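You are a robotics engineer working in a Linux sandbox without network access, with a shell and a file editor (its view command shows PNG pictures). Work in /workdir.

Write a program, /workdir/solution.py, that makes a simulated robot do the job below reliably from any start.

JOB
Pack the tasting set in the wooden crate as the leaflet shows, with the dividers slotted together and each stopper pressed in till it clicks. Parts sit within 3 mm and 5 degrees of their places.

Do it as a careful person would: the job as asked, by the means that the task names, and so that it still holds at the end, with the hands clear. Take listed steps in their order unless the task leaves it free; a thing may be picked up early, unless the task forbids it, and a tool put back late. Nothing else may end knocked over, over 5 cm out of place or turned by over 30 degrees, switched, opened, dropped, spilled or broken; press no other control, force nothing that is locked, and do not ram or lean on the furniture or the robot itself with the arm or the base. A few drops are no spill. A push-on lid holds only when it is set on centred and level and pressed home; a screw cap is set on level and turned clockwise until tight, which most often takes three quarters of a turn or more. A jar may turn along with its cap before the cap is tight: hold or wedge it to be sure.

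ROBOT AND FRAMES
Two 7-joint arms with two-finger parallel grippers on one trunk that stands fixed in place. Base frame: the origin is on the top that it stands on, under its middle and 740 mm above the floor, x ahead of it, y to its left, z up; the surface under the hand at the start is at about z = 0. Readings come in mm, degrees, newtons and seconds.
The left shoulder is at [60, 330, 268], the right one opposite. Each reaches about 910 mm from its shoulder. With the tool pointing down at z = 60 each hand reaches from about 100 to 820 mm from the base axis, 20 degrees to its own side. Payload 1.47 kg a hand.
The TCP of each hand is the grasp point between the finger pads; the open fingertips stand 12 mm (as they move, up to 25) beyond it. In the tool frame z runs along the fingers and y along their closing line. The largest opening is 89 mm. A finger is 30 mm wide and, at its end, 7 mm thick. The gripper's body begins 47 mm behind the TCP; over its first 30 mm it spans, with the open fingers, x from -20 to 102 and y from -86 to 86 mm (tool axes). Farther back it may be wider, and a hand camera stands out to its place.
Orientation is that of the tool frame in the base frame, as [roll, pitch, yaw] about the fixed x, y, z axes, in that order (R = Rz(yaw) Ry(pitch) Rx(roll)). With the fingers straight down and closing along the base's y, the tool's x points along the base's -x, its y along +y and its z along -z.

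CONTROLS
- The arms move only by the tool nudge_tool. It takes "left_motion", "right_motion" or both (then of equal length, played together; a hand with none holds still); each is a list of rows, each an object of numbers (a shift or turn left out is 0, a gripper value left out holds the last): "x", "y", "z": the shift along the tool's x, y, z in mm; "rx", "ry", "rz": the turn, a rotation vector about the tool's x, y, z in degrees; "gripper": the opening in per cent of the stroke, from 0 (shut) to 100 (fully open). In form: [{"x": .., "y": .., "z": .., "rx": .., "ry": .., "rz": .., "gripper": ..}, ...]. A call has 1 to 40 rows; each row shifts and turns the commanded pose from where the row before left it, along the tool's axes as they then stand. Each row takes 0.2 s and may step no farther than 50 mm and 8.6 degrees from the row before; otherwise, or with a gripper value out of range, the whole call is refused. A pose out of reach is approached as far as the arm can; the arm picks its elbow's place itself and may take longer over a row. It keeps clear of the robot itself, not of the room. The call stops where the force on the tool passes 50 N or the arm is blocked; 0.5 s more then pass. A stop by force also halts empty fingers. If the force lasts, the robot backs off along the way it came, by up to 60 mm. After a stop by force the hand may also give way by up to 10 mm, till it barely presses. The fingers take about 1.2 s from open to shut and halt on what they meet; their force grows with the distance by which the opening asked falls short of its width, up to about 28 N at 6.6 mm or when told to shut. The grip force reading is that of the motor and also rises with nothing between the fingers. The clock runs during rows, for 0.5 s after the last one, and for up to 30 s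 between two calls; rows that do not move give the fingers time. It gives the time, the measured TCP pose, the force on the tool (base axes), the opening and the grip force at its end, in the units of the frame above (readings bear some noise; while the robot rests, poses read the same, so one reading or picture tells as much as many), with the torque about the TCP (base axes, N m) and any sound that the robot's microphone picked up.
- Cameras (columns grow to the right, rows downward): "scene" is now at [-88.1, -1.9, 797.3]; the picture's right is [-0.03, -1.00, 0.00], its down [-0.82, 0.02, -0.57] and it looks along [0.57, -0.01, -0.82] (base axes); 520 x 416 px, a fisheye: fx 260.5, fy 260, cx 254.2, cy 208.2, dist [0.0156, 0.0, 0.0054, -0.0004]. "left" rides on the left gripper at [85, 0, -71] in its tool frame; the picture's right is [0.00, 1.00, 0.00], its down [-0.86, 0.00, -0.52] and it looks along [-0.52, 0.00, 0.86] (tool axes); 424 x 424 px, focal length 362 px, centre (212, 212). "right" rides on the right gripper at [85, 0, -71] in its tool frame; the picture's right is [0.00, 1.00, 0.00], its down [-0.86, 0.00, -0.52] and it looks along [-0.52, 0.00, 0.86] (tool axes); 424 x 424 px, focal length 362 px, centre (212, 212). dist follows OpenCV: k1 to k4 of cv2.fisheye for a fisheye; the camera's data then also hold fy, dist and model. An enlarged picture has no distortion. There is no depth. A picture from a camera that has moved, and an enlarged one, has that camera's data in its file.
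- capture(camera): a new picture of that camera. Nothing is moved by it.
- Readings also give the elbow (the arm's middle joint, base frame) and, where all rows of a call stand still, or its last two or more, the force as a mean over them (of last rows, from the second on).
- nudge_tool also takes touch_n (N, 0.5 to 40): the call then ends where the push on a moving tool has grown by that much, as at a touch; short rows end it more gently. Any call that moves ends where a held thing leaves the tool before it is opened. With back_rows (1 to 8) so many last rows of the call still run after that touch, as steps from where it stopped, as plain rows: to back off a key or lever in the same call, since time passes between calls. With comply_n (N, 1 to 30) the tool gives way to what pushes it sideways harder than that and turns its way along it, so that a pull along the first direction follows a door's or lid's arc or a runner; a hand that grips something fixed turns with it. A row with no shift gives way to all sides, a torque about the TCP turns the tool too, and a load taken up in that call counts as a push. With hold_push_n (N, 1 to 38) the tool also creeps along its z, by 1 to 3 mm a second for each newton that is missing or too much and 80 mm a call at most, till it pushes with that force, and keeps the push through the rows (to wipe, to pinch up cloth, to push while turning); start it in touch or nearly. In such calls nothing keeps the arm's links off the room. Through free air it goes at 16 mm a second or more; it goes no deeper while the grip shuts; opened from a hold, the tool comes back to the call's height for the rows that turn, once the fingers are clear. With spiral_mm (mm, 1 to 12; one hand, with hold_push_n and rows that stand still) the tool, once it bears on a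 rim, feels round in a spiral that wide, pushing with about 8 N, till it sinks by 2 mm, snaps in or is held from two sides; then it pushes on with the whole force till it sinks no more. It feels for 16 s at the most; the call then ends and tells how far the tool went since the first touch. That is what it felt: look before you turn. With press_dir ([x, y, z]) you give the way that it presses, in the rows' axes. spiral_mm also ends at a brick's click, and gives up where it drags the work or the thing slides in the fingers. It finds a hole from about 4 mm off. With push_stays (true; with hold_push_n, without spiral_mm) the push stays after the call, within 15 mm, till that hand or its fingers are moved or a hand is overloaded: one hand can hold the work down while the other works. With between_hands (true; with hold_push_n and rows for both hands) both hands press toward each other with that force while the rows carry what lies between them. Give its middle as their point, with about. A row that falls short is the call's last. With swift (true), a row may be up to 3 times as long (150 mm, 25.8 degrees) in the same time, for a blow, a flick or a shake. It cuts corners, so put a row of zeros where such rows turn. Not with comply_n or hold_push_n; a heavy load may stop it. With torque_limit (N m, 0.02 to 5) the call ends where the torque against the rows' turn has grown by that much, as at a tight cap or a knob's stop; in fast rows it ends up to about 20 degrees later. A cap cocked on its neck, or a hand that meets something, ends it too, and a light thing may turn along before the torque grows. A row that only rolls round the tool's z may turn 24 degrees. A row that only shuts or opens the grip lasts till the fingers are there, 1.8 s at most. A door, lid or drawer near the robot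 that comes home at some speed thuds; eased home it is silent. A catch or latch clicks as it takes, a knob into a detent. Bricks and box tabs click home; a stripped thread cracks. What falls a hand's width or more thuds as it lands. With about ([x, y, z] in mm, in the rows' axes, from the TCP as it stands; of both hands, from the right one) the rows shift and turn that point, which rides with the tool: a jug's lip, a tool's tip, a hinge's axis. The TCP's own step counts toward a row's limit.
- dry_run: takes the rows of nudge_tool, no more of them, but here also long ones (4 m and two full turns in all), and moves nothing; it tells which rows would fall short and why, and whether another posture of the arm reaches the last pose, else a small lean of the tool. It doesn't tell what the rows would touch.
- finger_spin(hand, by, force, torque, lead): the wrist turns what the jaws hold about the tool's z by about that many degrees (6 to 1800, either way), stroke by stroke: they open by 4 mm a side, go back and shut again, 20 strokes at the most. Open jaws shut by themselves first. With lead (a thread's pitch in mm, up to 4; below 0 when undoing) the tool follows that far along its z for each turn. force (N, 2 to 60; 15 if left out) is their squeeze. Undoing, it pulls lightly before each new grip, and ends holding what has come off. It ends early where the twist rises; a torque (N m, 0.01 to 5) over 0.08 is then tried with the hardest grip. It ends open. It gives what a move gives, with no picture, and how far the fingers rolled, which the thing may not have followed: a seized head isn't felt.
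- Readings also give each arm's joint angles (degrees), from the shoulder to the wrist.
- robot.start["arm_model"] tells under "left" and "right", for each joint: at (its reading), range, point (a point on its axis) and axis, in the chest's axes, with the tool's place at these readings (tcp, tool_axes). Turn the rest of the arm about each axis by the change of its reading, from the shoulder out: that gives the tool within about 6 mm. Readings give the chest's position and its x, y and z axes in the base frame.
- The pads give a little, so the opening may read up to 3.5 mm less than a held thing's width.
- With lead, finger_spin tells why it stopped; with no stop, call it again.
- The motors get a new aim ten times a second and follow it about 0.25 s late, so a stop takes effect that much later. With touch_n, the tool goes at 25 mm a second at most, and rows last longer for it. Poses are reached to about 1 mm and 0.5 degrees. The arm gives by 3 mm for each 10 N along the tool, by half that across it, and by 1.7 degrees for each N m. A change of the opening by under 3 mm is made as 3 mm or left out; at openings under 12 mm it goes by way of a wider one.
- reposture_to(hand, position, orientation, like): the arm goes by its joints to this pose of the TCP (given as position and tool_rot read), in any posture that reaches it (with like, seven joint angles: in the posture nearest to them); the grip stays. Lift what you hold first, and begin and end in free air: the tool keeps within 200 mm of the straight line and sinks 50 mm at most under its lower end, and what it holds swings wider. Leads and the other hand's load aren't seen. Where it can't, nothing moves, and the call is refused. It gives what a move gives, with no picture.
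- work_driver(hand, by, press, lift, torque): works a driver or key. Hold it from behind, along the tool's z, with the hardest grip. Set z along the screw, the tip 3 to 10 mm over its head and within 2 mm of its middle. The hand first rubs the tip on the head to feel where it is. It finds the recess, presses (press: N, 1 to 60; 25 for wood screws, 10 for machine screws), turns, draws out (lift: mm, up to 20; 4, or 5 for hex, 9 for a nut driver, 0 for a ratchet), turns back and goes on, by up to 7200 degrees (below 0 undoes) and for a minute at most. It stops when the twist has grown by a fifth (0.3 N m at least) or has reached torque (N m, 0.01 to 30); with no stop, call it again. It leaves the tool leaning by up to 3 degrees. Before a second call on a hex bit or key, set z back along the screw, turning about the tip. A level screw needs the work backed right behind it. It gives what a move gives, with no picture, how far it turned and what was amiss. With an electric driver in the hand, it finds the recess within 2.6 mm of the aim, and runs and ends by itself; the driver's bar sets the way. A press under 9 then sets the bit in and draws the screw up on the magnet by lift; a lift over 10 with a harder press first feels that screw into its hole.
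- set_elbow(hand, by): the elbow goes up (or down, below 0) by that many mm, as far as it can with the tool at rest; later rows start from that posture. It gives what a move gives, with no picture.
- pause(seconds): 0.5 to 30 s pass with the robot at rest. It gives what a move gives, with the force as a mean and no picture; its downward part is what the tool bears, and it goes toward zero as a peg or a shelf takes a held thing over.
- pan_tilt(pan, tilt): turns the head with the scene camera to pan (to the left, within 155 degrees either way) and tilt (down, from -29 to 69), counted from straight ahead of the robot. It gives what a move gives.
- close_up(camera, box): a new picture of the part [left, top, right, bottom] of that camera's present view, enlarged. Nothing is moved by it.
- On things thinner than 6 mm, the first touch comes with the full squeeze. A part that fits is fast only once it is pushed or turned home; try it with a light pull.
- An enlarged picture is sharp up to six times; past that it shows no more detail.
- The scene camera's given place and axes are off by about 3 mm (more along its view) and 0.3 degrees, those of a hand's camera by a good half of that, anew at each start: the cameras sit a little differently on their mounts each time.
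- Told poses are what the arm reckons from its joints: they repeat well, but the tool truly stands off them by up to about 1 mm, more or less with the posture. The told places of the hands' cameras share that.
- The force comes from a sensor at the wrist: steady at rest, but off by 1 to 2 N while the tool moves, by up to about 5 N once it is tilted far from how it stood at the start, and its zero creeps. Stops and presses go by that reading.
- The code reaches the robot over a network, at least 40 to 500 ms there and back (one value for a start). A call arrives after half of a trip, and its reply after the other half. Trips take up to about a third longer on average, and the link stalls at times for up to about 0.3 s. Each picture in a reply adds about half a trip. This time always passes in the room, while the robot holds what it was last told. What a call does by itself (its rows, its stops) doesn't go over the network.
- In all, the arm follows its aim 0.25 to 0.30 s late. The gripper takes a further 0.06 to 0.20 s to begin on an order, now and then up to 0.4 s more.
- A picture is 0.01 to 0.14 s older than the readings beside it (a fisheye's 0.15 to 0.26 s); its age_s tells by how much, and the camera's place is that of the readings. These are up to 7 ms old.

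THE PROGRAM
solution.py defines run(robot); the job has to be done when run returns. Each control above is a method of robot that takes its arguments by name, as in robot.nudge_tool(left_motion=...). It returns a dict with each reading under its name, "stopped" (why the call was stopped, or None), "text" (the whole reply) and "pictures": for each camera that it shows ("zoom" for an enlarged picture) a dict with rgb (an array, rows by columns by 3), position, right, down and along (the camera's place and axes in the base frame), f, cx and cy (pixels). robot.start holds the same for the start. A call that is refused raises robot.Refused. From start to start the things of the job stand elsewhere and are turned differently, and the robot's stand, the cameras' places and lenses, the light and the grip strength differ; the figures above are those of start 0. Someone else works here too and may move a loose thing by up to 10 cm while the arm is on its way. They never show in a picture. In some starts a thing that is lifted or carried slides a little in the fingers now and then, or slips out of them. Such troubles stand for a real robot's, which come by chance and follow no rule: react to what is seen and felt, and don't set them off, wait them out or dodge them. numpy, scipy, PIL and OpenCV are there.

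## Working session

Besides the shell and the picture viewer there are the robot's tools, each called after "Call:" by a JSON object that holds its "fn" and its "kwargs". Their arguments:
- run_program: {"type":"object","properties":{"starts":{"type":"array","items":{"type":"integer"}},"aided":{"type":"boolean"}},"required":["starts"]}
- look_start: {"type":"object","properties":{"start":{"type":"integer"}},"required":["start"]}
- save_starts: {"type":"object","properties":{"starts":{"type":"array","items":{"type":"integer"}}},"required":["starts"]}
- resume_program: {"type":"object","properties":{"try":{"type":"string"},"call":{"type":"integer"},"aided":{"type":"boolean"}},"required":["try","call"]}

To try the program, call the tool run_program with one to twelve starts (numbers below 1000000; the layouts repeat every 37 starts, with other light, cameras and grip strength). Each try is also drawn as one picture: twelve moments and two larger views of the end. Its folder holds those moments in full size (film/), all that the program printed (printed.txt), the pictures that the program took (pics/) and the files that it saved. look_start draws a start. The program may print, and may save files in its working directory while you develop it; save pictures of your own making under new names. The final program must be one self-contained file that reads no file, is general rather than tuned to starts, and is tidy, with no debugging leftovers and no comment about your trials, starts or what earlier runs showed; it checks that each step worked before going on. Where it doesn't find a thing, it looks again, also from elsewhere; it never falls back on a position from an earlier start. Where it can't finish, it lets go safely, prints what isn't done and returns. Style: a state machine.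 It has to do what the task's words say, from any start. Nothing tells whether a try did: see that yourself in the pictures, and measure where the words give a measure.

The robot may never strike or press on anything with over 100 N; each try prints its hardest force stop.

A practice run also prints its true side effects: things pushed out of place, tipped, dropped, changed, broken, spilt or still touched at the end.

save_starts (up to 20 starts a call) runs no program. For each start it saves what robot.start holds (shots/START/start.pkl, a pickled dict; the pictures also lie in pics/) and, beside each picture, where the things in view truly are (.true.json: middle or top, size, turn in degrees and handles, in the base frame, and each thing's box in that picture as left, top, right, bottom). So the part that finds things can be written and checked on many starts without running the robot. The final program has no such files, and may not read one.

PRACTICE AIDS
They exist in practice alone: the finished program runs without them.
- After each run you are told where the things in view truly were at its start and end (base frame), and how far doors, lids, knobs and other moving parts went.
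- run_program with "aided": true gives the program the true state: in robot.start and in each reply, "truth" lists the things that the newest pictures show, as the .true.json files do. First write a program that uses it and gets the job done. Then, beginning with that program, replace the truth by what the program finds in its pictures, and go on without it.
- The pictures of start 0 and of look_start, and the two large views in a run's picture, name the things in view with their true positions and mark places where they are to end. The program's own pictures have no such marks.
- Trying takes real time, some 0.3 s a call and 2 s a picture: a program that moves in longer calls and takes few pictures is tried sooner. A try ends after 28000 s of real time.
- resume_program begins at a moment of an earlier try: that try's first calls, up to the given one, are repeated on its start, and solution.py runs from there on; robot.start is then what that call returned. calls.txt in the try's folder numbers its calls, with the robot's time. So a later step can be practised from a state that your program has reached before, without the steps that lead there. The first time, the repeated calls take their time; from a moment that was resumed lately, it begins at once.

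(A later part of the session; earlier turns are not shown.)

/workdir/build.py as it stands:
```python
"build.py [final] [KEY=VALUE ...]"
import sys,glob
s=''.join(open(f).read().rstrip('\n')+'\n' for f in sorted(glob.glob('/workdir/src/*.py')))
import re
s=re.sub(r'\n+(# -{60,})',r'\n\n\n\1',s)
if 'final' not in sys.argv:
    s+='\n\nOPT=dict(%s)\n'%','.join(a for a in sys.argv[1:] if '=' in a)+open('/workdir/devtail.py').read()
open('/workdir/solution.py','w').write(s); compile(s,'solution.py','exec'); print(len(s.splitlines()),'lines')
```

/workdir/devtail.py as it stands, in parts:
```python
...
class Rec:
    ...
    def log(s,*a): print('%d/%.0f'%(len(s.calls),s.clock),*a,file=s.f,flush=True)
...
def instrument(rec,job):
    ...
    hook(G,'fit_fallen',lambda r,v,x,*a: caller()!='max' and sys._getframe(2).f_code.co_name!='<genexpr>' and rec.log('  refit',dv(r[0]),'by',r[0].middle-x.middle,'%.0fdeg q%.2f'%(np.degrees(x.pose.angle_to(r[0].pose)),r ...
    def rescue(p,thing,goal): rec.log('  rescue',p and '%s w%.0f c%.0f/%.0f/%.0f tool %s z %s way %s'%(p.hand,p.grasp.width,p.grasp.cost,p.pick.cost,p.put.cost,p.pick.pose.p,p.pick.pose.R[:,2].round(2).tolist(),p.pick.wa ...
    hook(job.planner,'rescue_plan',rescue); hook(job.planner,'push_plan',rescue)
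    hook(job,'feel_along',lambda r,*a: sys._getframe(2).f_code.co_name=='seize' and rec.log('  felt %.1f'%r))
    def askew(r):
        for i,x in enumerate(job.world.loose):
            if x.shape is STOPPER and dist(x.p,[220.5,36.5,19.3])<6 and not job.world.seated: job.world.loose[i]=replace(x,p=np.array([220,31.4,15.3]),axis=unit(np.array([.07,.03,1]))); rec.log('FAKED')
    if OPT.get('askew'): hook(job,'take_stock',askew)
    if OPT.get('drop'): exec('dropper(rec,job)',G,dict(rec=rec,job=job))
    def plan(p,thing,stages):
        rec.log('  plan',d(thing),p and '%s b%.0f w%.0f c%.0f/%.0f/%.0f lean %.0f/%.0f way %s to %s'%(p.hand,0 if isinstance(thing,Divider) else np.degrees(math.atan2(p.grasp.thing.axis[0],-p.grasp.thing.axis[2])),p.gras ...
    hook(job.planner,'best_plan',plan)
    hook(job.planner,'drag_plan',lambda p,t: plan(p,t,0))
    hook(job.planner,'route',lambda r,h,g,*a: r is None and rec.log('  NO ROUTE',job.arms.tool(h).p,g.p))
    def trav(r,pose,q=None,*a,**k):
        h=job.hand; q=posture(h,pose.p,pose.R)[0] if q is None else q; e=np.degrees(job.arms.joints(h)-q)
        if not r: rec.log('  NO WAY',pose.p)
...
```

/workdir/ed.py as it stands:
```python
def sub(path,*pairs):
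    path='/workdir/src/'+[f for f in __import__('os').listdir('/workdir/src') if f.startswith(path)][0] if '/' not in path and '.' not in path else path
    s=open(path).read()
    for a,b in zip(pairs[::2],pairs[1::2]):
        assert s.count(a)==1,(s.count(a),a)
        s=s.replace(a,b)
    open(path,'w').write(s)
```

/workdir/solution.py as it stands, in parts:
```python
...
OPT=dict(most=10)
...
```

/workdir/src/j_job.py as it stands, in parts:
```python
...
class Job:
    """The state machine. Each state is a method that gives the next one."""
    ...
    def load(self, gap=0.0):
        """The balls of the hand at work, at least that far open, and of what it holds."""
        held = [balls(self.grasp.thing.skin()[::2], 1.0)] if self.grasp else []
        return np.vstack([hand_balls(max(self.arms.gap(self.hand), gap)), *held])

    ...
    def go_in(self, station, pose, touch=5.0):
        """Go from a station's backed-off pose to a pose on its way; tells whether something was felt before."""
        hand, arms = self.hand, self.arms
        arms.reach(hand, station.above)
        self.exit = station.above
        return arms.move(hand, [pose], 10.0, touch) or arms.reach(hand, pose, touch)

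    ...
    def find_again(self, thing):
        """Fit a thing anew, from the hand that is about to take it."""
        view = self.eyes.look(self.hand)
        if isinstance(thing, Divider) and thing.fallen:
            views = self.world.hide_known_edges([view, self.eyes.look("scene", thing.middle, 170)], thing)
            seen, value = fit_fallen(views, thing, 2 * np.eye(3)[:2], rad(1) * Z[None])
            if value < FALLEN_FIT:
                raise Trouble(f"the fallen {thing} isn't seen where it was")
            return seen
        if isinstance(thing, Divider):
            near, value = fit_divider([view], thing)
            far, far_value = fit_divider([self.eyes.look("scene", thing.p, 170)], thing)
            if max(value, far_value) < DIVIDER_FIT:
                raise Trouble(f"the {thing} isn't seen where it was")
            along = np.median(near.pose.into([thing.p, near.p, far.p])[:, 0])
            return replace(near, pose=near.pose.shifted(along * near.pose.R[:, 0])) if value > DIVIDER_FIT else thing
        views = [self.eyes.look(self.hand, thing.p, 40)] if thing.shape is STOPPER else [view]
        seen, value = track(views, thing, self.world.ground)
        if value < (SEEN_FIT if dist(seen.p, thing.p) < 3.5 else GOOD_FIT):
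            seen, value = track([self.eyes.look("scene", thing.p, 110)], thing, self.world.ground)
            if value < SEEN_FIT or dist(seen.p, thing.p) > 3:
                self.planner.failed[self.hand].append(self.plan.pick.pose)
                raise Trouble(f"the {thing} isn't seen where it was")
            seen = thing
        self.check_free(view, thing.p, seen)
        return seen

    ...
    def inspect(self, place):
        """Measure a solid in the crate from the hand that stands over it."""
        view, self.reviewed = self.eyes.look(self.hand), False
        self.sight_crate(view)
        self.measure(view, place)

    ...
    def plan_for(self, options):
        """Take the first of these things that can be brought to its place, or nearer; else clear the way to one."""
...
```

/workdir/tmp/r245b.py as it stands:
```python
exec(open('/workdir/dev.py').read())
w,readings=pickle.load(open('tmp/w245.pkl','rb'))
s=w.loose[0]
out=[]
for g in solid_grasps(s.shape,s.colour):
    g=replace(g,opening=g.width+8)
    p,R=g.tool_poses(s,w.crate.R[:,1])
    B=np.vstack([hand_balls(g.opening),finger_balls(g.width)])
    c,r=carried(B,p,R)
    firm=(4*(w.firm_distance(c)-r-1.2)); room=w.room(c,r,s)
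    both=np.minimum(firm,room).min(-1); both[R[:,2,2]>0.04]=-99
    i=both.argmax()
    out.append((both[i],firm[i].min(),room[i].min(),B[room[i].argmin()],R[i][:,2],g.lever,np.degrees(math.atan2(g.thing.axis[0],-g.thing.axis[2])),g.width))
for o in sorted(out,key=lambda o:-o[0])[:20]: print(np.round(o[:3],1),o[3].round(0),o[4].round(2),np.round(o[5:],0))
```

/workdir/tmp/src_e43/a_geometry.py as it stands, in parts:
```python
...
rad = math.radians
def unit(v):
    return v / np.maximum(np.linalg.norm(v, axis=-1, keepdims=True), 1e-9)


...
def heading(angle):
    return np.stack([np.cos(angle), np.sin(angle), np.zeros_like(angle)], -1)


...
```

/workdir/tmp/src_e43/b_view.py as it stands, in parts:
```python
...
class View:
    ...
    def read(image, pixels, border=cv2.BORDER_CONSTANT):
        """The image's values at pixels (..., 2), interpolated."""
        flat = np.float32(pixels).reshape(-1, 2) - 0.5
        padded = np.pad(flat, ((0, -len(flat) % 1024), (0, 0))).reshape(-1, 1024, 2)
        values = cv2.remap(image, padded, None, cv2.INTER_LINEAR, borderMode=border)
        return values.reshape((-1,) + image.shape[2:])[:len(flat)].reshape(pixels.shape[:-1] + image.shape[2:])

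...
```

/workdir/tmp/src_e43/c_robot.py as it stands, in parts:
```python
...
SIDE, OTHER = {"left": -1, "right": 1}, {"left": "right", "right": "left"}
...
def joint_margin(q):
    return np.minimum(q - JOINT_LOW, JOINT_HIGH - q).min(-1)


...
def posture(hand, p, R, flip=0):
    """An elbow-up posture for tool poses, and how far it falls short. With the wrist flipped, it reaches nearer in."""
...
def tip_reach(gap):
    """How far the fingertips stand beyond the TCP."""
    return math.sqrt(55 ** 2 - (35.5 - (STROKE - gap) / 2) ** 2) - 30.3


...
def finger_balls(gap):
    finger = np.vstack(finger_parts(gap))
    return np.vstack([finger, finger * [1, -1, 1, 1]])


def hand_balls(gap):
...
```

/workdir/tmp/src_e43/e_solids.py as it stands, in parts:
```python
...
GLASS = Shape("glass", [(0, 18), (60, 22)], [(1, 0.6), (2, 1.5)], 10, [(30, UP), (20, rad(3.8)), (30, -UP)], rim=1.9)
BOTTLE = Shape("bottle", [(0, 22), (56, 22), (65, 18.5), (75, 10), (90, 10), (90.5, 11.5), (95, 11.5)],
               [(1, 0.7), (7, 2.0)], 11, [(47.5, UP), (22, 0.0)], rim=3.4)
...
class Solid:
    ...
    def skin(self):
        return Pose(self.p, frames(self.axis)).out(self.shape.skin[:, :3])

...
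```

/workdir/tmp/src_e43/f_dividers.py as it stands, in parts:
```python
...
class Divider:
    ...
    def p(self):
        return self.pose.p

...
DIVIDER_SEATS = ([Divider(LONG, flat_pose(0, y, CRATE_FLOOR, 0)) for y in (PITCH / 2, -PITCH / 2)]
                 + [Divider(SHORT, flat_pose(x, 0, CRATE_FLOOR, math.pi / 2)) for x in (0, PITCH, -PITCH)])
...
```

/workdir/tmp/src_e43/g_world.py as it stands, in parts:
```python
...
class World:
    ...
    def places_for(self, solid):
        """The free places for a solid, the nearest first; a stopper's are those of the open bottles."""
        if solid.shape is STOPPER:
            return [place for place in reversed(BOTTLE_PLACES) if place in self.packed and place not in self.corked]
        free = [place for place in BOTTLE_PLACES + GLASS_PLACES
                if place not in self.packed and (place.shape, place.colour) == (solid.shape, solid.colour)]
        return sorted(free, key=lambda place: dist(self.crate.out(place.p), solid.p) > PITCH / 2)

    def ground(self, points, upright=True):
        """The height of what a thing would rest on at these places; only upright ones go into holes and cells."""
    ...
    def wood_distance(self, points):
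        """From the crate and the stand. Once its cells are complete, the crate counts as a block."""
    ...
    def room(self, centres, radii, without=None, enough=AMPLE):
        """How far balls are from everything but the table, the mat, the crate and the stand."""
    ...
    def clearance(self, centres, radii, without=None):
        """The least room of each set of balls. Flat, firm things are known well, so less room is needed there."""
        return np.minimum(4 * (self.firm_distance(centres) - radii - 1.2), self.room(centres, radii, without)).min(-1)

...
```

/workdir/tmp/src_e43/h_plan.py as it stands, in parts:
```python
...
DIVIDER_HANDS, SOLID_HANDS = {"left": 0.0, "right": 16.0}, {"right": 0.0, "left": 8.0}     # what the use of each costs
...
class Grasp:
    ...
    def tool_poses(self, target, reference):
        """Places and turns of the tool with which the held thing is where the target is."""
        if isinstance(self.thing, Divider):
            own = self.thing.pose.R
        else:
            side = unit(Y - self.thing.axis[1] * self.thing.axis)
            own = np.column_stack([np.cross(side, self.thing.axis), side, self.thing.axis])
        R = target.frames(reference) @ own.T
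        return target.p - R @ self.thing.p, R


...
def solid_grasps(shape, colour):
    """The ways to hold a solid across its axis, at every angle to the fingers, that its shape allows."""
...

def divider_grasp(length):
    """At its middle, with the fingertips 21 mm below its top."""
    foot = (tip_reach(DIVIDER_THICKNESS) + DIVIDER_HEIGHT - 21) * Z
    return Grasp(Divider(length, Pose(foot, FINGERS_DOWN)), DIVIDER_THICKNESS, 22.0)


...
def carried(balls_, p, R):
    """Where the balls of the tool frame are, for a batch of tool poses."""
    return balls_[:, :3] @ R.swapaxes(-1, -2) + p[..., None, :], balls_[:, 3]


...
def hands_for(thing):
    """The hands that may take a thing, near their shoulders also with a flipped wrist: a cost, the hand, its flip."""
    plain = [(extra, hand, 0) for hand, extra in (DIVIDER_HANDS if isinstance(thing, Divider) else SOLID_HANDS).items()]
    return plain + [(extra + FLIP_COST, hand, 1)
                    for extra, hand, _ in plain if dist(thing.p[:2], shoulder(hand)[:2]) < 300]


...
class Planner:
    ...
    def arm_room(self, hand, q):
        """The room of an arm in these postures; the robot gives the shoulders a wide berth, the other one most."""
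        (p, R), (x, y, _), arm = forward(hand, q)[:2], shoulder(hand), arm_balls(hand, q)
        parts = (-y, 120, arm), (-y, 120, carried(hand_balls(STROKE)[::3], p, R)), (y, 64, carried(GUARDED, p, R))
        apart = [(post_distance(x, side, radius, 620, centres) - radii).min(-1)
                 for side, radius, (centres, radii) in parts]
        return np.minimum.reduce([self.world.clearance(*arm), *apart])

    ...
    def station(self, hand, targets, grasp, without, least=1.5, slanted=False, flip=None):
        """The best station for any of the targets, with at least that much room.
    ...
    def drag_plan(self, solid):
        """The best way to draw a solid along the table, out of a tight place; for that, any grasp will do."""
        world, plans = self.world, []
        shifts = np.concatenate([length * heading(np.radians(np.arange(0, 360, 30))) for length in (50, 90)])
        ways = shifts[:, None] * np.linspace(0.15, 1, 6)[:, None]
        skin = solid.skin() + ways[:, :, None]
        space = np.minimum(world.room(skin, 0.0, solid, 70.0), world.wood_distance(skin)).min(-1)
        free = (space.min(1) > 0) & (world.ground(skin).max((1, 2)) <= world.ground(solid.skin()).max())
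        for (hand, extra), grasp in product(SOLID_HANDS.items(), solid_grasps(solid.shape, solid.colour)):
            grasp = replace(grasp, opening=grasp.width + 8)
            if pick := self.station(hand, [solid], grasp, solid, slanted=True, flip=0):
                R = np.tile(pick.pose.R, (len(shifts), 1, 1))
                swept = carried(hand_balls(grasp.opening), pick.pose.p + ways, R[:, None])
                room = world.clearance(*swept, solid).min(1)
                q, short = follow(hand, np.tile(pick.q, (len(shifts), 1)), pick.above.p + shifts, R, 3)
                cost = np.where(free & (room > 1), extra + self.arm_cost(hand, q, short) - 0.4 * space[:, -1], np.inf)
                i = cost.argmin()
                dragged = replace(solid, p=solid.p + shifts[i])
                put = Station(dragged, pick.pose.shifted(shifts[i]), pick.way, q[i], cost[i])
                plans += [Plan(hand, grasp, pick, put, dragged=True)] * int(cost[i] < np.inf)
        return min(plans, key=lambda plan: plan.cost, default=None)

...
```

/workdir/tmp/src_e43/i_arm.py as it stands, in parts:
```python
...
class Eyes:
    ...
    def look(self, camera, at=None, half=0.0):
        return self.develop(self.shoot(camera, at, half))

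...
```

```bash
cd /workdir && sed -i 's/^s=w.loose\[0\]$/s=w.loose[0]; s.shape=GLASS\nfor k in w.packed.values(): k.shape=GLASS if k.shape.name=="glass" else BOTTLE/' tmp/r245b.py && python3 tmp/r245b.py; python3 - <<'E'
import pickle
s,c=pickle.load(open('/workdir/runs/047_start245/calls.pkl','rb'))
k=0
for i,(n,kw,r) in enumerate(c):
    if isinstance(r,dict) and r.get('pictures'):
        for cam,v in r['pictures'].items():
            k+=1
            if 937<=i<=980: print(i,k,n,cam,[round(x) for x in v['position']])
E
ls runs/047_start245/pics | sed -n 300,345p | tr '\n' ' '
```

```text
[0.2 3.3 0.2] [-9. 39. 12.  0.] [ 0.5  0.  -0.8] [   0. -120.   42.]
[0.2 3.3 0.2] [  9. -39.  12.   0.] [ 0.5  0.  -0.8] [  0. 120.  42.]
[-0.2 -0.2  2. ] [-9. 38. 12.  0.] [ 0.   0.3 -1. ] [  0. -90.  42.]
[-0.2 -0.2  2. ] [  9. -38.  12.   0.] [ 0.   0.3 -1. ] [ 0. 90. 42.]
[-0.6 13.5 -0.6] [ -4.  36. -24.   8.] [ 0.3  0.  -0.9] [   0. -105.   42.]
[-0.6 13.5 -0.6] [  4. -36. -24.   8.] [ 0.3  0.  -0.9] [  0. 105.  42.]
[-1.8  0.5 -1.8] [  4. -37. -24.   8.] [ 0.7  0.  -0.7] [ 14. 135.  44.]
[-1.8  1.1 -1.8] [ -4.  48. -38.   8.] [ 0.3  0.3 -0.9] [  25. -105.   44.]
[-1.8  1.1 -1.8] [  4. -48. -38.   8.] [ 0.3  0.3 -0.9] [ 25. 105.  44.]
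[-2.5 -2.5  0.5] [  9. -38.  12.   0.] [ 0.7  0.  -0.7] [  0. 135.  42.]
[-4.7  1.9 -4.7] [ -4.  52. -40.   8.] [ 0.   0.3 -1. ] [ 14. -90.  44.]
[-4.7  1.9 -4.7] [  4. -52. -40.   8.] [ 0.   0.3 -1. ] [14. 90. 44.]
[-5.4  6.3 -5.4] [ -4.  37. -24.   8.] [ 0.5  0.  -0.8] [  14. -120.   44.]
[-5.4  6.3 -5.4] [  4. -37. -24.   8.] [ 0.5  0.  -0.8] [ 14. 120.  44.]
[-5.4 10.5 -5.4] [  4. -37. -24.   8.] [ 0.7  0.  -0.7] [ 25. 135.  44.]
[-7.5 18.1 -7.5] [ -4.  42. -29.   8.] [ 0.5  0.  -0.8] [  25. -120.   44.]
[-7.5 18.1 -7.5] [  4. -42. -29.   8.] [ 0.5  0.  -0.8] [ 25. 120.  44.]
[-7.9 16.5 -7.9] [ -4.  42. -29.   8.] [ 0.3  0.  -0.9] [  14. -105.   44.]
[-7.9 16.5 -7.9] [  4. -42. -29.   8.] [ 0.3  0.  -0.9] [ 14. 105.  44.]
[-8.1 15.2 -8.1] [ -4.  57. -45.   8.] [ 0.   0.3 -1. ] [ 25. -90.  44.]
943 160 close_up zoom [-96, -3, 789]
944 161 close_up zoom [-96, -3, 789]
950 162 capture right [220, -599, 429]
955 163 capture right [620, -329, 430]
960 164 capture right [539, -19, 430]
966 165 capture right [330, 130, 430]
972 166 capture right [329, -129, 430]
978 167 capture right [399, -420, 429]
635_right.png 636_zoom.json 636_zoom.png 655_right.json 655_right.png 656_zoom.json 656_zoom.png 661_right.json 661_right.png 662_zoom.json 662_zoom.png 669_right.json 669_right.png 670_zoom.json 670_zoom.png 676_right.json 676_right.png 677_zoom.json 677_zoom.png 678_zoom.json 678_zoom.png 694_right.json 694_right.png 695_zoom.json 695_zoom.png 712_right.json 712_right.png 713_zoom.json 713_zoom.png 718_right.json 718_right.png 719_zoom.json 719_zoom.png 733_right.json 733_right.png 734_zoom.json 734_zoom.png 742_right.json 742_right.png 750_right.json 750_right.png 756_right.json 756_right.png 757_zoom.json 757_zoom.png 764_right.json 
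```

```bash
cd /workdir && cat pic.py; python3 pic.py 047_start245 1.4 3 950-978
```

```text
"pic.py run scale cols calls...  -> tmp/m.png"
import sys; sys.path.insert(0,'/workdir')
exec(open('/workdir/replay.py').read())
f=Fake(sys.argv[1]); ims=[]
for a in sys.argv[4:]:
    for i in (range(*map(int,a.split('-'))) if '-' in a else [int(a)]):
        r=f.calls[i][2]
        if isinstance(r,dict) and r.get('pictures'):
            for p in f.reply(i)['pictures'].values(): ims.append(cv2.putText(p['rgb'].copy(),str(i),(5,18),0,.6,(255,0,0),2))
montage(ims,int(sys.argv[3]),'/workdir/tmp/m.png',float(sys.argv[2]))
```

View /workdir/tmp/m.png

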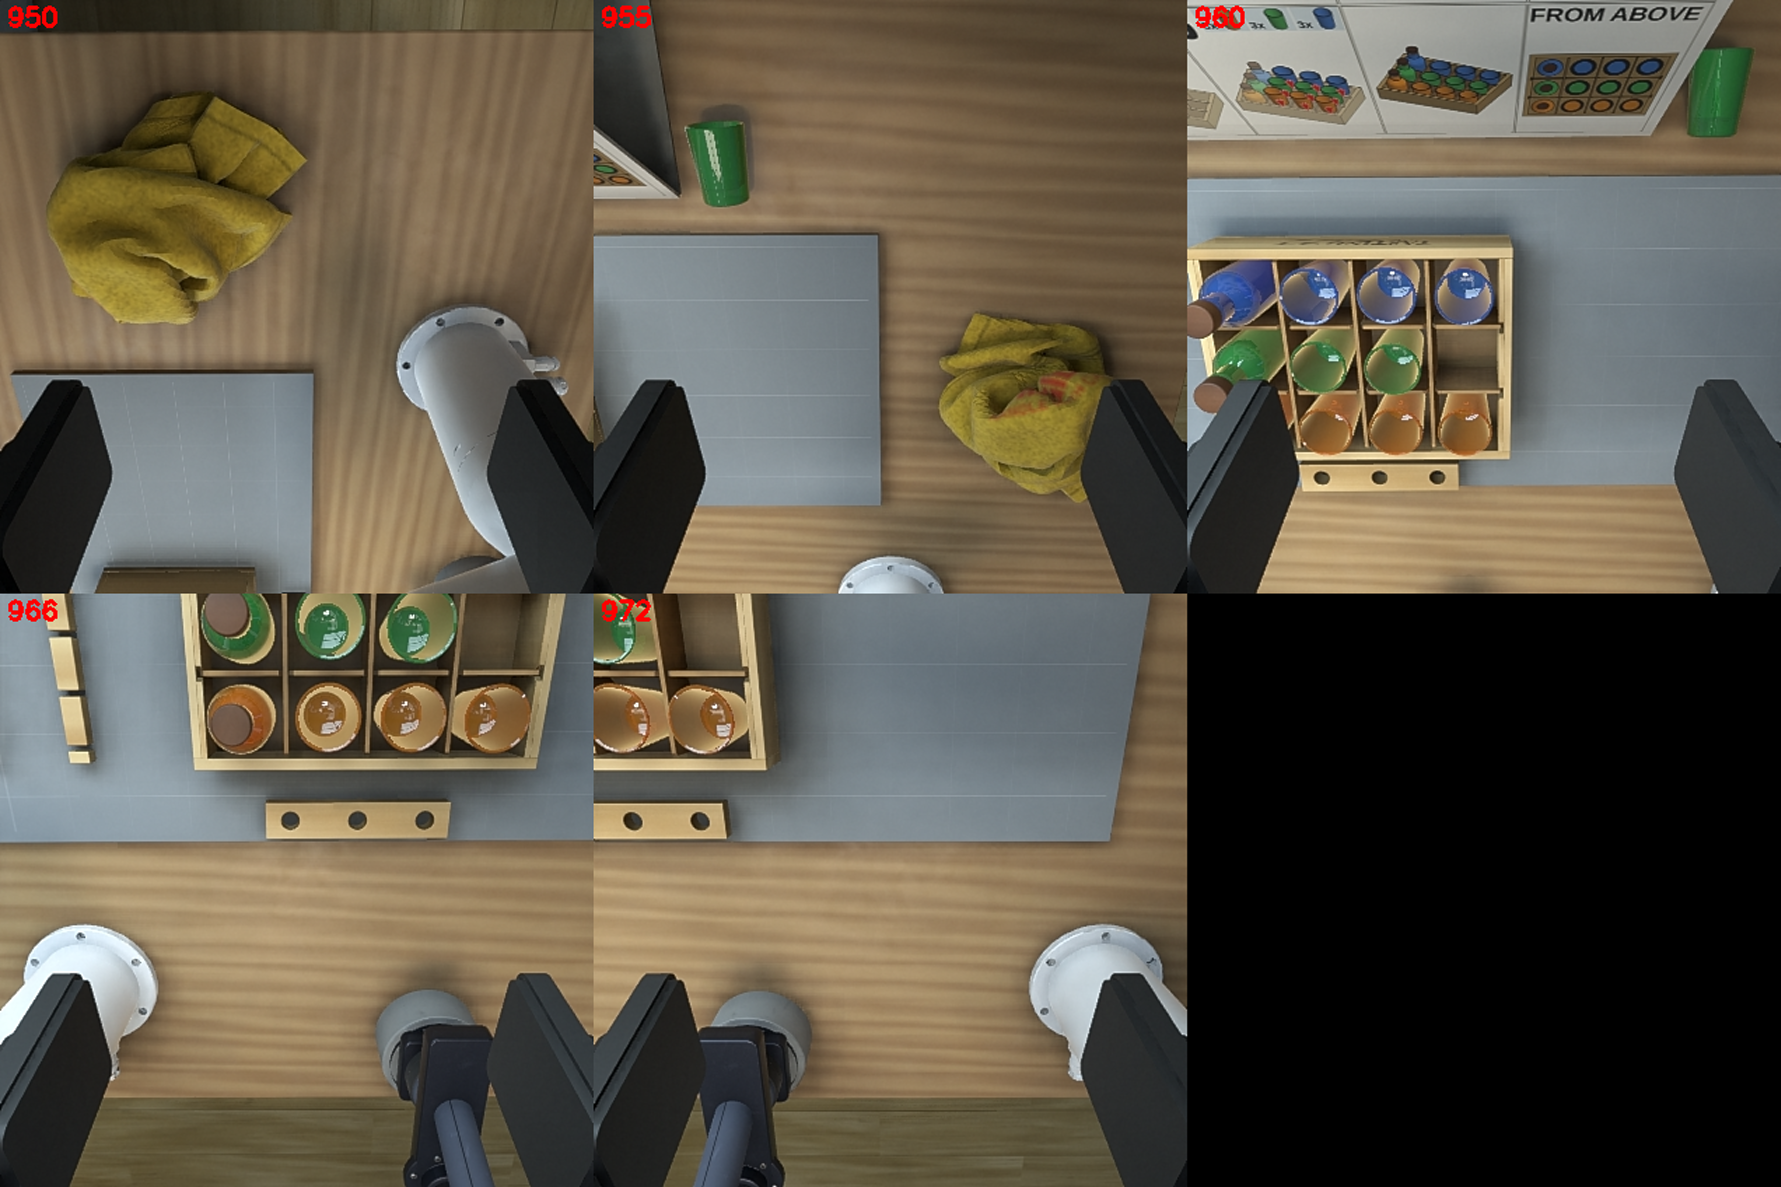

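```bash
cd /workdir && cat src/i_arm.py | sed -n 1,110p; python3 - <<'E'
import pickle,glob,numpy as np
np.set_printoptions(precision=0,suppress=True,linewidth=200)
seen={}
for f in sorted(glob.glob('/workdir/runs/04[0-7]*/calls.pkl')):
    s,c=pickle.load(open(f,'rb'))
    T=s.get('truth')
    if not T: continue
    cr=[t for t in T if 'crate' in t['name']][0]
    for t in T:
        if ('glass' in t['name'] or 'bottle' in t['name']) and t['centre'][0]-cr['centre'][0]>130:
            seen[(f[14:-10].split('_')[1],t['name'],tuple(t['centre']))]=(np.array(t['centre'][:2])-cr['centre'][:2],cr['yaw'],t.get('tilt'),t['yaw'])
for k,v in sorted(seen.items(),key=lambda kv:-kv[1][0][1])[:25]: print(k,v)
E
```

```text
# ---------------------------------------------------------------- arms and cameras

class Trouble(Exception):
    """A step didn't go as planned."""


GIVE = 1.2      # N for each mm that the tool is sent into something firm


def as_step(change):
    return dict(zip(("x", "y", "z", "rx", "ry", "rz"), map(float, [*change.p, *np.degrees(rotvec(change.R))])))


def snapped(start, pose):
    """The arm goes by whole steps of 1 mm and half a degree: the nearest to a pose that they lead to."""
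    def whole(change, step):
        return np.where(np.abs(change) > 0.65 * step, np.round(change / step) * step, 0.0)
    return Pose(start.p + whole(pose.p - start.p, 1.0), turn(whole(rotvec(pose.R @ start.R.T), rad(0.5))) @ start.R)


def steps_along(start, poses, mm, degrees=8.0):
    """Rows that lead through the poses, with a rest at each sharp corner."""
    rows, direction = [], None
    for pose in poses:
        shift = pose.p - start.p
        if dist(shift) > 5:
            if direction is not None and unit(shift) @ direction < 0.7:
                rows += [{}, {}]
            direction = unit(shift)
        count = math.ceil(max(dist(shift) / mm, start.angle_to(pose) / rad(degrees)) - 1e-6)
        way = [start.towards(pose, part) for part in np.linspace(0, 1, count + 1)]
        rows += [as_step(a.inverse() @ b) for a, b in zip(way, way[1:])]
        start = pose
    return rows


class Arms:
    def __init__(self, robot):
        self.robot, self.readings = robot, robot.start

    def tool(self, hand):
        return Pose(np.array(self.readings[f"{hand}_position"], float),
                    Rotation.from_euler("xyz", self.readings[f"{hand}_tool_rot"], degrees=True).as_matrix())

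    def joints(self, hand):
        return np.radians(self.readings[f"{hand}_joint angles"])

    def gap(self, hand):
        return self.readings[f"{hand}_finger_gap"]

    def force(self, hand):
        return np.array(self.readings[f"{hand}_wrist_force"], float)

    def play(self, hand, rows, touch=None):
        """Run rows; tells whether a touch ended them."""
        for first in range(0, len(rows), 40):
            self.readings = self.robot.nudge_tool(**{f"{hand}_motion": rows[first:first + 40]},
                                                  **({"touch_n": touch} if touch else {}))
            stop = self.readings["stopped"]
            if stop and touch and "as much as was asked" in stop:
                return True
            if stop:
                raise Trouble(stop)
        return False

    def hindrance(self, hand, poses):
        """What would keep the arm from going through the poses, if anything."""
        last = len(poses) - 1
        picks = np.unique(np.r_[0, 1, np.linspace(0, last, 36).astype(int), last - 1].clip(0, last))
        rows = steps_along(self.tool(hand), [poses[i] for i in picks], 4000, 170)
        rows = [row for row in rows if row]
        text = self.robot.dry_run(**{f"{hand}_motion": rows})["text"] if rows else ""
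        return "" if "every row is in reach" in text else text

    def move(self, hand, poses, mm=45.0, touch=None, gap=None):
        start = self.tool(hand)
        rows = steps_along(start, [*poses[:-1], snapped(start, poses[-1])], mm) + [{}]
        if gap is not None:
            rows[0] = dict(rows[0], gripper=100 * gap / STROKE)
        return self.play(hand, rows, touch)

    def reach(self, hand, pose, touch=None):
        """Make up what the tool is short of a pose, and come to rest."""
        for _ in range(2):
            tool = self.tool(hand)
            if not steps_along(tool, [snapped(tool, pose)], 25.0):
                return False
            if self.move(hand, [pose], 25.0, touch):
                return True
        if dist(self.tool(hand).p, pose.p) > 3:
            raise Trouble("the arm falls short")
        return False

    def shift(self, hand, shifts):
        """Shift the tool's aim, which lies beyond the tool while that bears on something."""
        R = self.tool(hand).R
        self.play(hand, [as_step(Pose(shift @ R, np.eye(3))) for shift in shifts] + [{}])

    def grip(self, hand, gap):
        self.play(hand, [{"gripper": 100 * gap / STROKE}, {}, {}])

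    def rest(self):
        self.readings = self.robot.pause(seconds=0.5)

    def raise_elbow(self, hand, q):
        """Bring the elbow back up, if it has sagged from where it is in that posture."""
        sag = forward(hand, q)[2][3, 2] - self.readings[f"{hand}_elbow"][2]
        if sag > 15:
('start220', 'blue shot glass', (558.0, -226.0, 19.0)) (array([ 193., -256.]), -90.0, 87, 92.0)
('start241', 'green shot glass', (503.0, -229.0, 39.0)) (array([ 138., -259.]), -90.0, 0, -89.0)
('start186', 'blue shot glass', (559.0, -239.0, 20.0)) (array([ 194., -269.]), -90.0, 86, -92.0)
('start223', 'blue shot glass', (559.0, -239.0, 20.0)) (array([ 194., -269.]), -90.0, 86, -92.0)
('start215', 'green shot glass', (559.0, -140.0, 20.0)) (array([ 194., -270.]), -90.0, 87, -97.0)
('start252', 'green shot glass', (559.0, -140.0, 20.0)) (array([ 194., -270.]), -90.0, 87, -97.0)
('start206', 'blue bottle', (516.0, -291.0, 22.0)) (array([ 201., -271.]), -90.0, 90, 96.0)
('start243', 'blue bottle', (516.0, -291.0, 22.0)) (array([ 201., -271.]), -90.0, 90, 96.0)
('start192', 'green shot glass', (560.0, -143.0, 20.0)) (array([ 195., -273.]), -90.0, 86, 89.0)
('start229', 'green shot glass', (560.0, -143.0, 20.0)) (array([ 195., -273.]), -90.0, 86, 89.0)
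('start240', 'blue shot glass', (502.0, -244.0, 39.0)) (array([ 137., -274.]), -90.0, 0, 84.0)
('start245', 'green shot glass', (566.0, -196.0, 20.0)) (array([ 201., -276.]), -90.0, 86, 110.0)
('start212', 'green shot glass', (561.0, -247.0, 20.0)) (array([ 196., -277.]), -90.0, 86, -78.0)
('start249', 'green shot glass', (561.0, -247.0, 20.0)) (array([ 196., -277.]), -90.0, 86, -78.0)
('start172', 'blue shot glass', (521.0, -199.0, 20.0)) (array([ 206., -279.]), -90.0, 86, -109.0)
('start246', 'blue shot glass', (521.0, -199.0, 20.0)) (array([ 206., -279.]), -90.0, 86, -109.0)
('start253', 'green shot glass', (505.0, -204.0, 19.0)) (array([ 190., -284.]), -90.0, 87, 101.0)
('start188', 'green shot glass', (562.0, -257.0, 20.0)) (array([ 197., -287.]), -90.0, 86, -72.0)
('start225', 'green shot glass', (562.0, -257.0, 20.0)) (array([ 197., -287.]), -90.0, 86, -72.0)
('start198', 'green shot glass', (509.0, -209.0, 20.0)) (array([ 194., -289.]), -90.0, 86, -100.0)
('start235', 'green shot glass', (509.0, -209.0, 20.0)) (array([ 194., -289.]), -90.0, 86, -100.0)
('start247', 'green bottle', (503.0, -212.0, 57.0)) (array([ 138., -292.]), -90.0, 0, 11.0)
('start239', 'green shot glass', (555.0, -269.0, 19.0)) (array([ 190., -299.]), -90.0, 87, 89.0)
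('start196', 'blue shot glass', (556.0, -272.0, 20.0)) (array([ 191., -302.]), -90.0, 86, -91.0)
('start233', 'blue shot glass', (556.0, -272.0, 20.0)) (array([ 191., -302.]), -90.0, 86, -91.0)
```

```bash
cd /workdir && cat > tmp/mc.py <<'E'
"mc.py seed n [zone]: random single solids; is there a plan?"
exec(open('/workdir/dev.py').read())
w,readings=pickle.load(open('/workdir/tmp/w245.pkl','rb'))
for k in list(w.packed.values()): k.shape=GLASS if k.shape.name=="glass" else BOTTLE
w.packed={}; w.corked=set(); w.pressed=set(); w.seated=list(DIVIDER_SEATS)
class R_: start=readings; Refused=Exception
job=Job(R_); job.world=job.planner.world=w
rng=np.random.default_rng(int(sys.argv[1])); zone=sys.argv[3] if len(sys.argv)>3 else 'leaflet'
lo,hi={'leaflet':([500,-230],[610,-150]),'near':([60,-450],[200,0]),'all':([60,-520],[620,-30])}[zone]
n=0; res=Counter(); t0=time.time()
while n<int(sys.argv[2]):
    shape=[GLASS,GLASS,BOTTLE][rng.integers(3)]; lying=rng.random()<0.85
    xy=rng.uniform(lo,hi); yaw=rng.uniform(0,2*np.pi)
    if zone=='leaflet' and rng.random()<0.6: yaw=rng.normal(0,0.15)+np.pi*rng.integers(2)
    h,rise=shape.stances[1] if lying else (shape.half,np.pi/2)
    s=Solid(shape,'green',np.append(xy,h),np.cos(rise)*heading(yaw)+np.sin(rise)*Z)
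    g=w.ground(s.skin())
    if np.ptp(g)>0: continue
    s.p[2]+=g.max(); w.loose=[]
    gap=min(w.room(s.skin()*[1,1,0]+[0,0,1],0.0,None,70.).min(),w.room(s.skin(),0.0,None,70.).min(),w.wood_distance(s.skin()).min())
    if gap<(10 if zone=='leaflet' else 14) or gap>(25 if zone!='all' else 99): continue
    n+=1; w.loose=[s]; job.tries.clear()
    place=w.places_for(s)[-1]
    try:
        job.plan_for([(s,place)]); p=job.plan
        r='drag' if p.dragged else 'direct' if job.place else 'rest'
    except Trouble: r='NONE'
    res[r]+=1
    if r=='NONE' or '-v' in sys.argv: print(r,s,s.p,'yaw %.0f'%np.degrees(yaw),'lying' if lying else 'stands','gap %.1f'%gap,flush=True)
print(res,time.time()-t0)
E
(python3 tmp/mc.py 1 80 leaflet > tmp/mc1.txt &  python3 tmp/mc.py 2 80 near > tmp/mc2.txt; wait); cat tmp/mc1.txt tmp/mc2.txt
```

```text
Traceback (most recent call last):
  File "/workdir/tmp/mc.py", line 7, in <module>
    job=Job(R_); job.world=job.planner.world=w
  File "/workdir/src/j_job.py", line 32, in __init__
    self.eyes, self.planner = Eyes(robot, self.arms), Planner(self.world, self.arms)
                              ~~~~^^^^^^^^^^^^^^^^^^
  File "/workdir/src/i_arm.py", line 142, in __init__
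    self.mounts = {hand: arms.tool(hand).inverse() @ View(self.plain[hand]).pose for hand in SIDE}
                                                          ~~~~~~~~~~^^^^^^
KeyError: 'left'
Traceback (most recent call last):
  File "/workdir/tmp/mc.py", line 7, in <module>
    job=Job(R_); job.world=job.planner.world=w
  File "/workdir/src/j_job.py", line 32, in __init__
    self.eyes, self.planner = Eyes(robot, self.arms), Planner(self.world, self.arms)
                              ~~~~^^^^^^^^^^^^^^^^^^
  File "/workdir/src/i_arm.py", line 142, in __init__
    self.mounts = {hand: arms.tool(hand).inverse() @ View(self.plain[hand]).pose for hand in SIDE}
                                                          ~~~~~~~~~~^^^^^^
KeyError: 'left'
```

```bash
cd /workdir && sed -i 's/^job=Job(R_)/Eyes=lambda *a: None\njob=Job(R_)/' tmp/mc.py && (python3 tmp/mc.py 1 80 leaflet > tmp/mc1.txt &  python3 tmp/mc.py 2 80 near > tmp/mc2.txt; wait); cat tmp/mc1.txt tmp/mc2.txt
```

```text
NONE green glass [ 561.3 -190.1   20. ] yaw 179 lying gap 10.9
NONE green glass [ 600.4 -188.8   20. ] yaw 188 lying gap 10.7
NONE green glass [ 608.5 -198.8   20. ] yaw 174 lying gap 17.8
NONE green glass [ 596.1 -195.9   20. ] yaw -1 lying gap 17.8
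NONE green glass [ 590.6 -197.6   20. ] yaw 159 lying gap 11.6
NONE green glass [ 587.4 -197.1   20. ] yaw -7 lying gap 18.8
NONE green glass [ 585.7 -199.2   20. ] yaw 167 lying gap 15.7
NONE green glass [ 561.1 -189.1   20. ] yaw -1 lying gap 11.1
NONE green glass [ 602.3 -190.2   20. ] yaw 186 lying gap 12.5
NONE green glass [ 596.  -189.9   20. ] yaw -1 lying gap 12.1
NONE green glass [ 572.3 -194.8   20. ] yaw 167 lying gap 11.0
NONE green glass [ 605.9 -203.    20. ] yaw 1 lying gap 24.0
NONE green glass [ 595.3 -202.1   20. ] yaw 165 lying gap 18.0
NONE green glass [ 549.6 -191.7   20. ] yaw 2 lying gap 12.1
NONE green glass [ 605.1 -199.3   20. ] yaw 18 lying gap 14.3
Counter({'rest': 47, 'NONE': 15, 'direct': 12, 'drag': 6}) 121.67107820510864
NONE green glass [ 154.8 -391.7   20. ] yaw 219 lying gap 18.5
NONE green glass [ 127.4 -407.    20. ] yaw 43 lying gap 14.2
NONE green glass [ 138.7 -414.8   20. ] yaw 64 lying gap 20.0
NONE green glass [  61.  -432.8   20. ] yaw 2 lying gap 14.6
NONE green glass [ 154.4 -271.6   20. ] yaw 296 lying gap 21.7
NONE green glass [ 113.3 -434.8   20. ] yaw 188 lying gap 22.8
Counter({'rest': 61, 'direct': 8, 'NONE': 6, 'drag': 5}) 156.77255034446716
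```

```bash
cd /workdir && cat > tmp/e44.py <<'E'
from ed import sub
sub('h','''            side = unit(Y - self.thing.axis[1] * self.thing.axis)
            own = np.column_stack([np.cross(side, self.thing.axis), side, self.thing.axis])
''','''            axis = self.thing.axis
            side = X if abs(axis[1]) > 0.9 else unit(Y - axis[1] * axis)
            own = np.column_stack([np.cross(side, axis), side, axis])
''')
sub('h','''def divider_grasp(length):
''','''def drag_grasps(solid):
    """To draw a solid along, any grasp will do, and with less play; a glass may also be held by its two ends."""
    grasps = [replace(grasp, opening=grasp.width + 8) for grasp in solid_grasps(solid.shape, solid.colour)]
    if solid.shape is GLASS:
        length = 2 * GLASS.half
        for across, end in product((0, 9, -9), (1, -1)):
            held = replace(solid, p=np.array([across, 0, tip_reach(length) - 9]), axis=end * Y)
            grasps.append(Grasp(held, length, length + 10, 12.0))
    return grasps


def divider_grasp(length):
''')
sub('h','''out of a tight place; for that, any grasp will do."""''','''out of a tight place."""''')
sub('h','''product(SOLID_HANDS.items(), solid_grasps(solid.shape, solid.colour)):
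            grasp = replace(grasp, opening=grasp.width + 8)
''','''product(SOLID_HANDS.items(), drag_grasps(solid)):
''')
sub('j','''        view, self.reviewed = self.eyes.look(self.hand), False
''','''        view = self.eyes.look(self.hand)
''')
sub('j','''        self.exit = station.above
        return arms.move''','''        self.exit, self.reviewed = station.above, False
        return arms.move''')
E
PYTHONPATH=. python3 tmp/e44.py && (python3 tmp/mc.py 1 80 leaflet > tmp/mc1.txt &  python3 tmp/mc.py 2 80 near > tmp/mc2.txt; wait); cat tmp/mc1.txt tmp/mc2.txt
```

```text
Counter({'rest': 47, 'drag': 21, 'direct': 12}) 128.86135959625244
NONE green glass [ 154.8 -391.7   20. ] yaw 219 lying gap 18.5
NONE green glass [ 127.4 -407.    20. ] yaw 43 lying gap 14.2
Counter({'rest': 61, 'drag': 9, 'direct': 8, 'NONE': 2}) 163.6354842185974
```

```bash
cd /workdir && diff -r tmp/src_e43 src; cat > tmp/mcdbg.py <<'E'
src=open('/workdir/tmp/mc.py').read().split("rng=np.random")[0]; exec(src)
print('cloth box',w.cloth.mins,w.cloth.maxes)
for xy,yaw in (((154.8,-391.7),219),((127.4,-407),43)):
    h,rise=GLASS.stances[1]
    s=Solid(GLASS,'green',np.append(xy,h),np.cos(rise)*heading(rad(yaw))+np.sin(rise)*Z); w.loose=[s]
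    out=[]
    for g in drag_grasps(s):
        p,R=g.tool_poses(s,w.crate.R[:,1])
        B=np.vstack([hand_balls(g.opening),finger_balls(g.width)])
        both=w.clearance(*carried(B,p,R),s); both[R[:,2,2]>0.04]=-99
        for i in np.flatnonzero(both>1.5):
            for hand in SIDE:
                q,short=posture(hand,p[i],R[i],0)
                out.append((round(both[i],1),hand,round(float(short),1),round(float(np.degrees(joint_margin(q))),1),round(float(job.planner.arm_room(hand,q)),1),R[i][:,2].round(2).tolist(),round(g.width)))
    print(xy,len(out)); [print('  ',o) for o in sorted(out,key=lambda o:-o[4])[:8]]
E
python3 tmp/mcdbg.py
```

```text
diff -r tmp/src_e43/h_plan.py src/h_plan.py
40,41c40,42
<             side = unit(Y - self.thing.axis[1] * self.thing.axis)
<             own = np.column_stack([np.cross(side, self.thing.axis), side, self.thing.axis])
---
>             axis = self.thing.axis
>             side = X if abs(axis[1]) > 0.9 else unit(Y - axis[1] * axis)
>             own = np.column_stack([np.cross(side, axis), side, axis])
64a66,76
> def drag_grasps(solid):
>     """To draw a solid along, any grasp will do, and with less play; a glass may also be held by its two ends."""
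>     grasps = [replace(grasp, opening=grasp.width + 8) for grasp in solid_grasps(solid.shape, solid.colour)]
>     if solid.shape is GLASS:
>         length = 2 * GLASS.half
>         for across, end in product((0, 9, -9), (1, -1)):
>             held = replace(solid, p=np.array([across, 0, tip_reach(length) - 9]), axis=end * Y)
>             grasps.append(Grasp(held, length, length + 10, 12.0))
>     return grasps
> 
> 
247c259
<         """The best way to draw a solid along the table, out of a tight place; for that, any grasp will do."""
---
>         """The best way to draw a solid along the table, out of a tight place."""
254,255c266
<         for (hand, extra), grasp in product(SOLID_HANDS.items(), solid_grasps(solid.shape, solid.colour)):
<             grasp = replace(grasp, opening=grasp.width + 8)
---
>         for (hand, extra), grasp in product(SOLID_HANDS.items(), drag_grasps(solid)):
diff -r tmp/src_e43/j_job.py src/j_job.py
22c22
< CENTRED = 2.0           # a solid farther than this from its place is set in again
---
> CENTRED = 1.7           # a solid farther than this from its place is set in again
162c162
<         self.exit = station.above
---
>         self.exit, self.reviewed = station.above, False
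351c351
<         view, self.reviewed = self.eyes.look(self.hand), False
---
>         view = self.eyes.look(self.hand)
cloth box [ 216. -574.    3.] [ 426. -382.   63.]
(154.8, -391.7) 24
   (np.float64(4.6), 'right', 14.4, 2.0, 15.0, [-0.57, 0.65, -0.5], 60)
   (np.float64(15.0), 'right', 0.1, 2.8, 15.0, [-0.48, 0.52, -0.71], 60)
   (np.float64(2.7), 'right', 0.1, 2.7, -7.6, [-0.58, -0.47, -0.66], 42)
   (np.float64(7.9), 'right', 0.1, 6.9, -7.8, [-0.36, 0.35, -0.86], 60)
   (np.float64(5.3), 'right', 0.1, 3.3, -15.5, [-0.58, -0.47, -0.66], 44)
   (np.float64(2.1), 'right', 0.1, 4.3, -19.8, [-0.58, -0.47, -0.66], 44)
   (np.float64(13.8), 'right', 94.6, 2.0, -27.0, [-0.21, 0.16, -0.96], 60)
   (np.float64(8.3), 'right', 0.1, 2.4, -29.6, [-0.43, -0.35, -0.83], 42)
(127.4, -407) 16
   (np.float64(14.6), 'right', 23.6, 2.0, 15.0, [-0.57, 0.66, -0.5], 60)
   (np.float64(12.4), 'right', 6.3, 2.0, 10.9, [-0.45, 0.55, -0.71], 60)
   (np.float64(3.4), 'right', 0.1, 6.4, -9.1, [-0.3, 0.4, -0.86], 60)
   (np.float64(1.7), 'right', 14.4, 2.0, -16.9, [-0.61, -0.57, -0.56], 44)
   (np.float64(6.0), 'right', 121.8, 2.0, -17.3, [-0.13, 0.23, -0.96], 60)
   (np.float64(15.0), 'right', 0.1, 5.0, -18.2, [-0.3, 0.4, -0.86], 60)
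   (np.float64(14.7), 'right', 104.5, 2.0, -24.9, [-0.13, 0.23, -0.96], 60)
   (np.float64(5.4), 'right', 85.7, 2.0, -33.1, [-0.13, 0.23, -0.96], 60)
```

```bash
cd /workdir && cat > tmp/e45.py <<'E'
from ed import sub
sub('h','''        for (hand, extra), grasp in product(SOLID_HANDS.items(), drag_grasps(solid)):
            if pick := self.station(hand, [solid], grasp, solid, slanted=True, flip=0):
''','''        for (extra, hand, flip), grasp in product(hands_for(solid), drag_grasps(solid)):
            if pick := self.station(hand, [solid], grasp, solid, slanted=True, flip=flip):
''')
E
PYTHONPATH=. python3 tmp/e45.py && (python3 tmp/mc.py 2 80 near > tmp/mc2.txt &  python3 tmp/mc.py 3 80 near > tmp/mc3.txt; wait); cat tmp/mc2.txt tmp/mc3.txt; python3 - <<'E'
import pickle,glob,numpy as np
seen={}
for f in sorted(glob.glob('/workdir/runs/0[34]*/calls.pkl')):
    try: s,c=pickle.load(open(f,'rb'))
    except Exception: continue
    T=s.get('truth')
    if not T: continue
    for t in T:
        if ('glass' in t['name'] or 'bottle' in t['name']):
            seen[(int(f[14:-10].split('start')[1].split('_')[0])%37,t['name'],tuple(t['centre']))]=(round(np.hypot(t['centre'][0]-60,t['centre'][1]+330)),t.get('tilt'))
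for k,v in sorted(seen.items(),key=lambda kv:kv[1][0])[:10]: print(k,v)
E
```

```text
Counter({'rest': 61, 'drag': 11, 'direct': 8}) 164.28338503837585
Counter({'rest': 65, 'drag': 10, 'direct': 5}) 166.77445363998413
(32, 'orange bottle', (151.0, -385.0, 48.0)) (106, 0)
(12, 'orange bottle', (150.0, -267.0, 22.0)) (110, 90)
(31, 'orange bottle', (160.0, -389.0, 22.0)) (116, 90)
(13, 'green shot glass', (93.0, -218.0, 30.0)) (117, 0)
(28, 'orange bottle', (142.0, -241.0, 48.0)) (121, 0)
(21, 'blue shot glass', (92.0, -212.0, 30.0)) (122, 0)
(35, 'orange bottle', (180.0, -362.0, 51.0)) (124, 15)
(5, 'green shot glass', (110.0, -215.0, 30.0)) (125, 0)
(27, 'blue shot glass', (186.0, -325.0, 34.0)) (126, 20)
(8, 'green shot glass', (98.0, -209.0, 30.0)) (127, 0)
```

```bash
cd /workdir && python3 - <<'E'
s=open('devtail.py').read()
s=s.replace("    if OPT.get('drop'):","""    if OPT.get('ends'):
        pf=job.plan_for; done=set(); dg=G['drag_grasps']
        def plan_for(options):
            thing,place=options[0]
            if getattr(thing,'shape',None) is GLASS and thing.tilt>1.2 and thing.p[2]<32 and thing.colour not in done:
                done.add(thing.colour); G['drag_grasps']=lambda s:[g for g in dg(s) if g.width==60]
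                p=job.planner.drag_plan(thing); G['drag_grasps']=dg; rec.log('FORCED END GRIP',p and (p.grasp.thing.p,p.put.target.p))
                if p: job.plan,job.place=p,None; return job.take
            return pf(options)
        job.plan_for=plan_for
    if OPT.get('drop'):""",1)
open('devtail.py','w').write(s)
E
python3 build.py most=10 ends=1
```

```text
2982 lines
```

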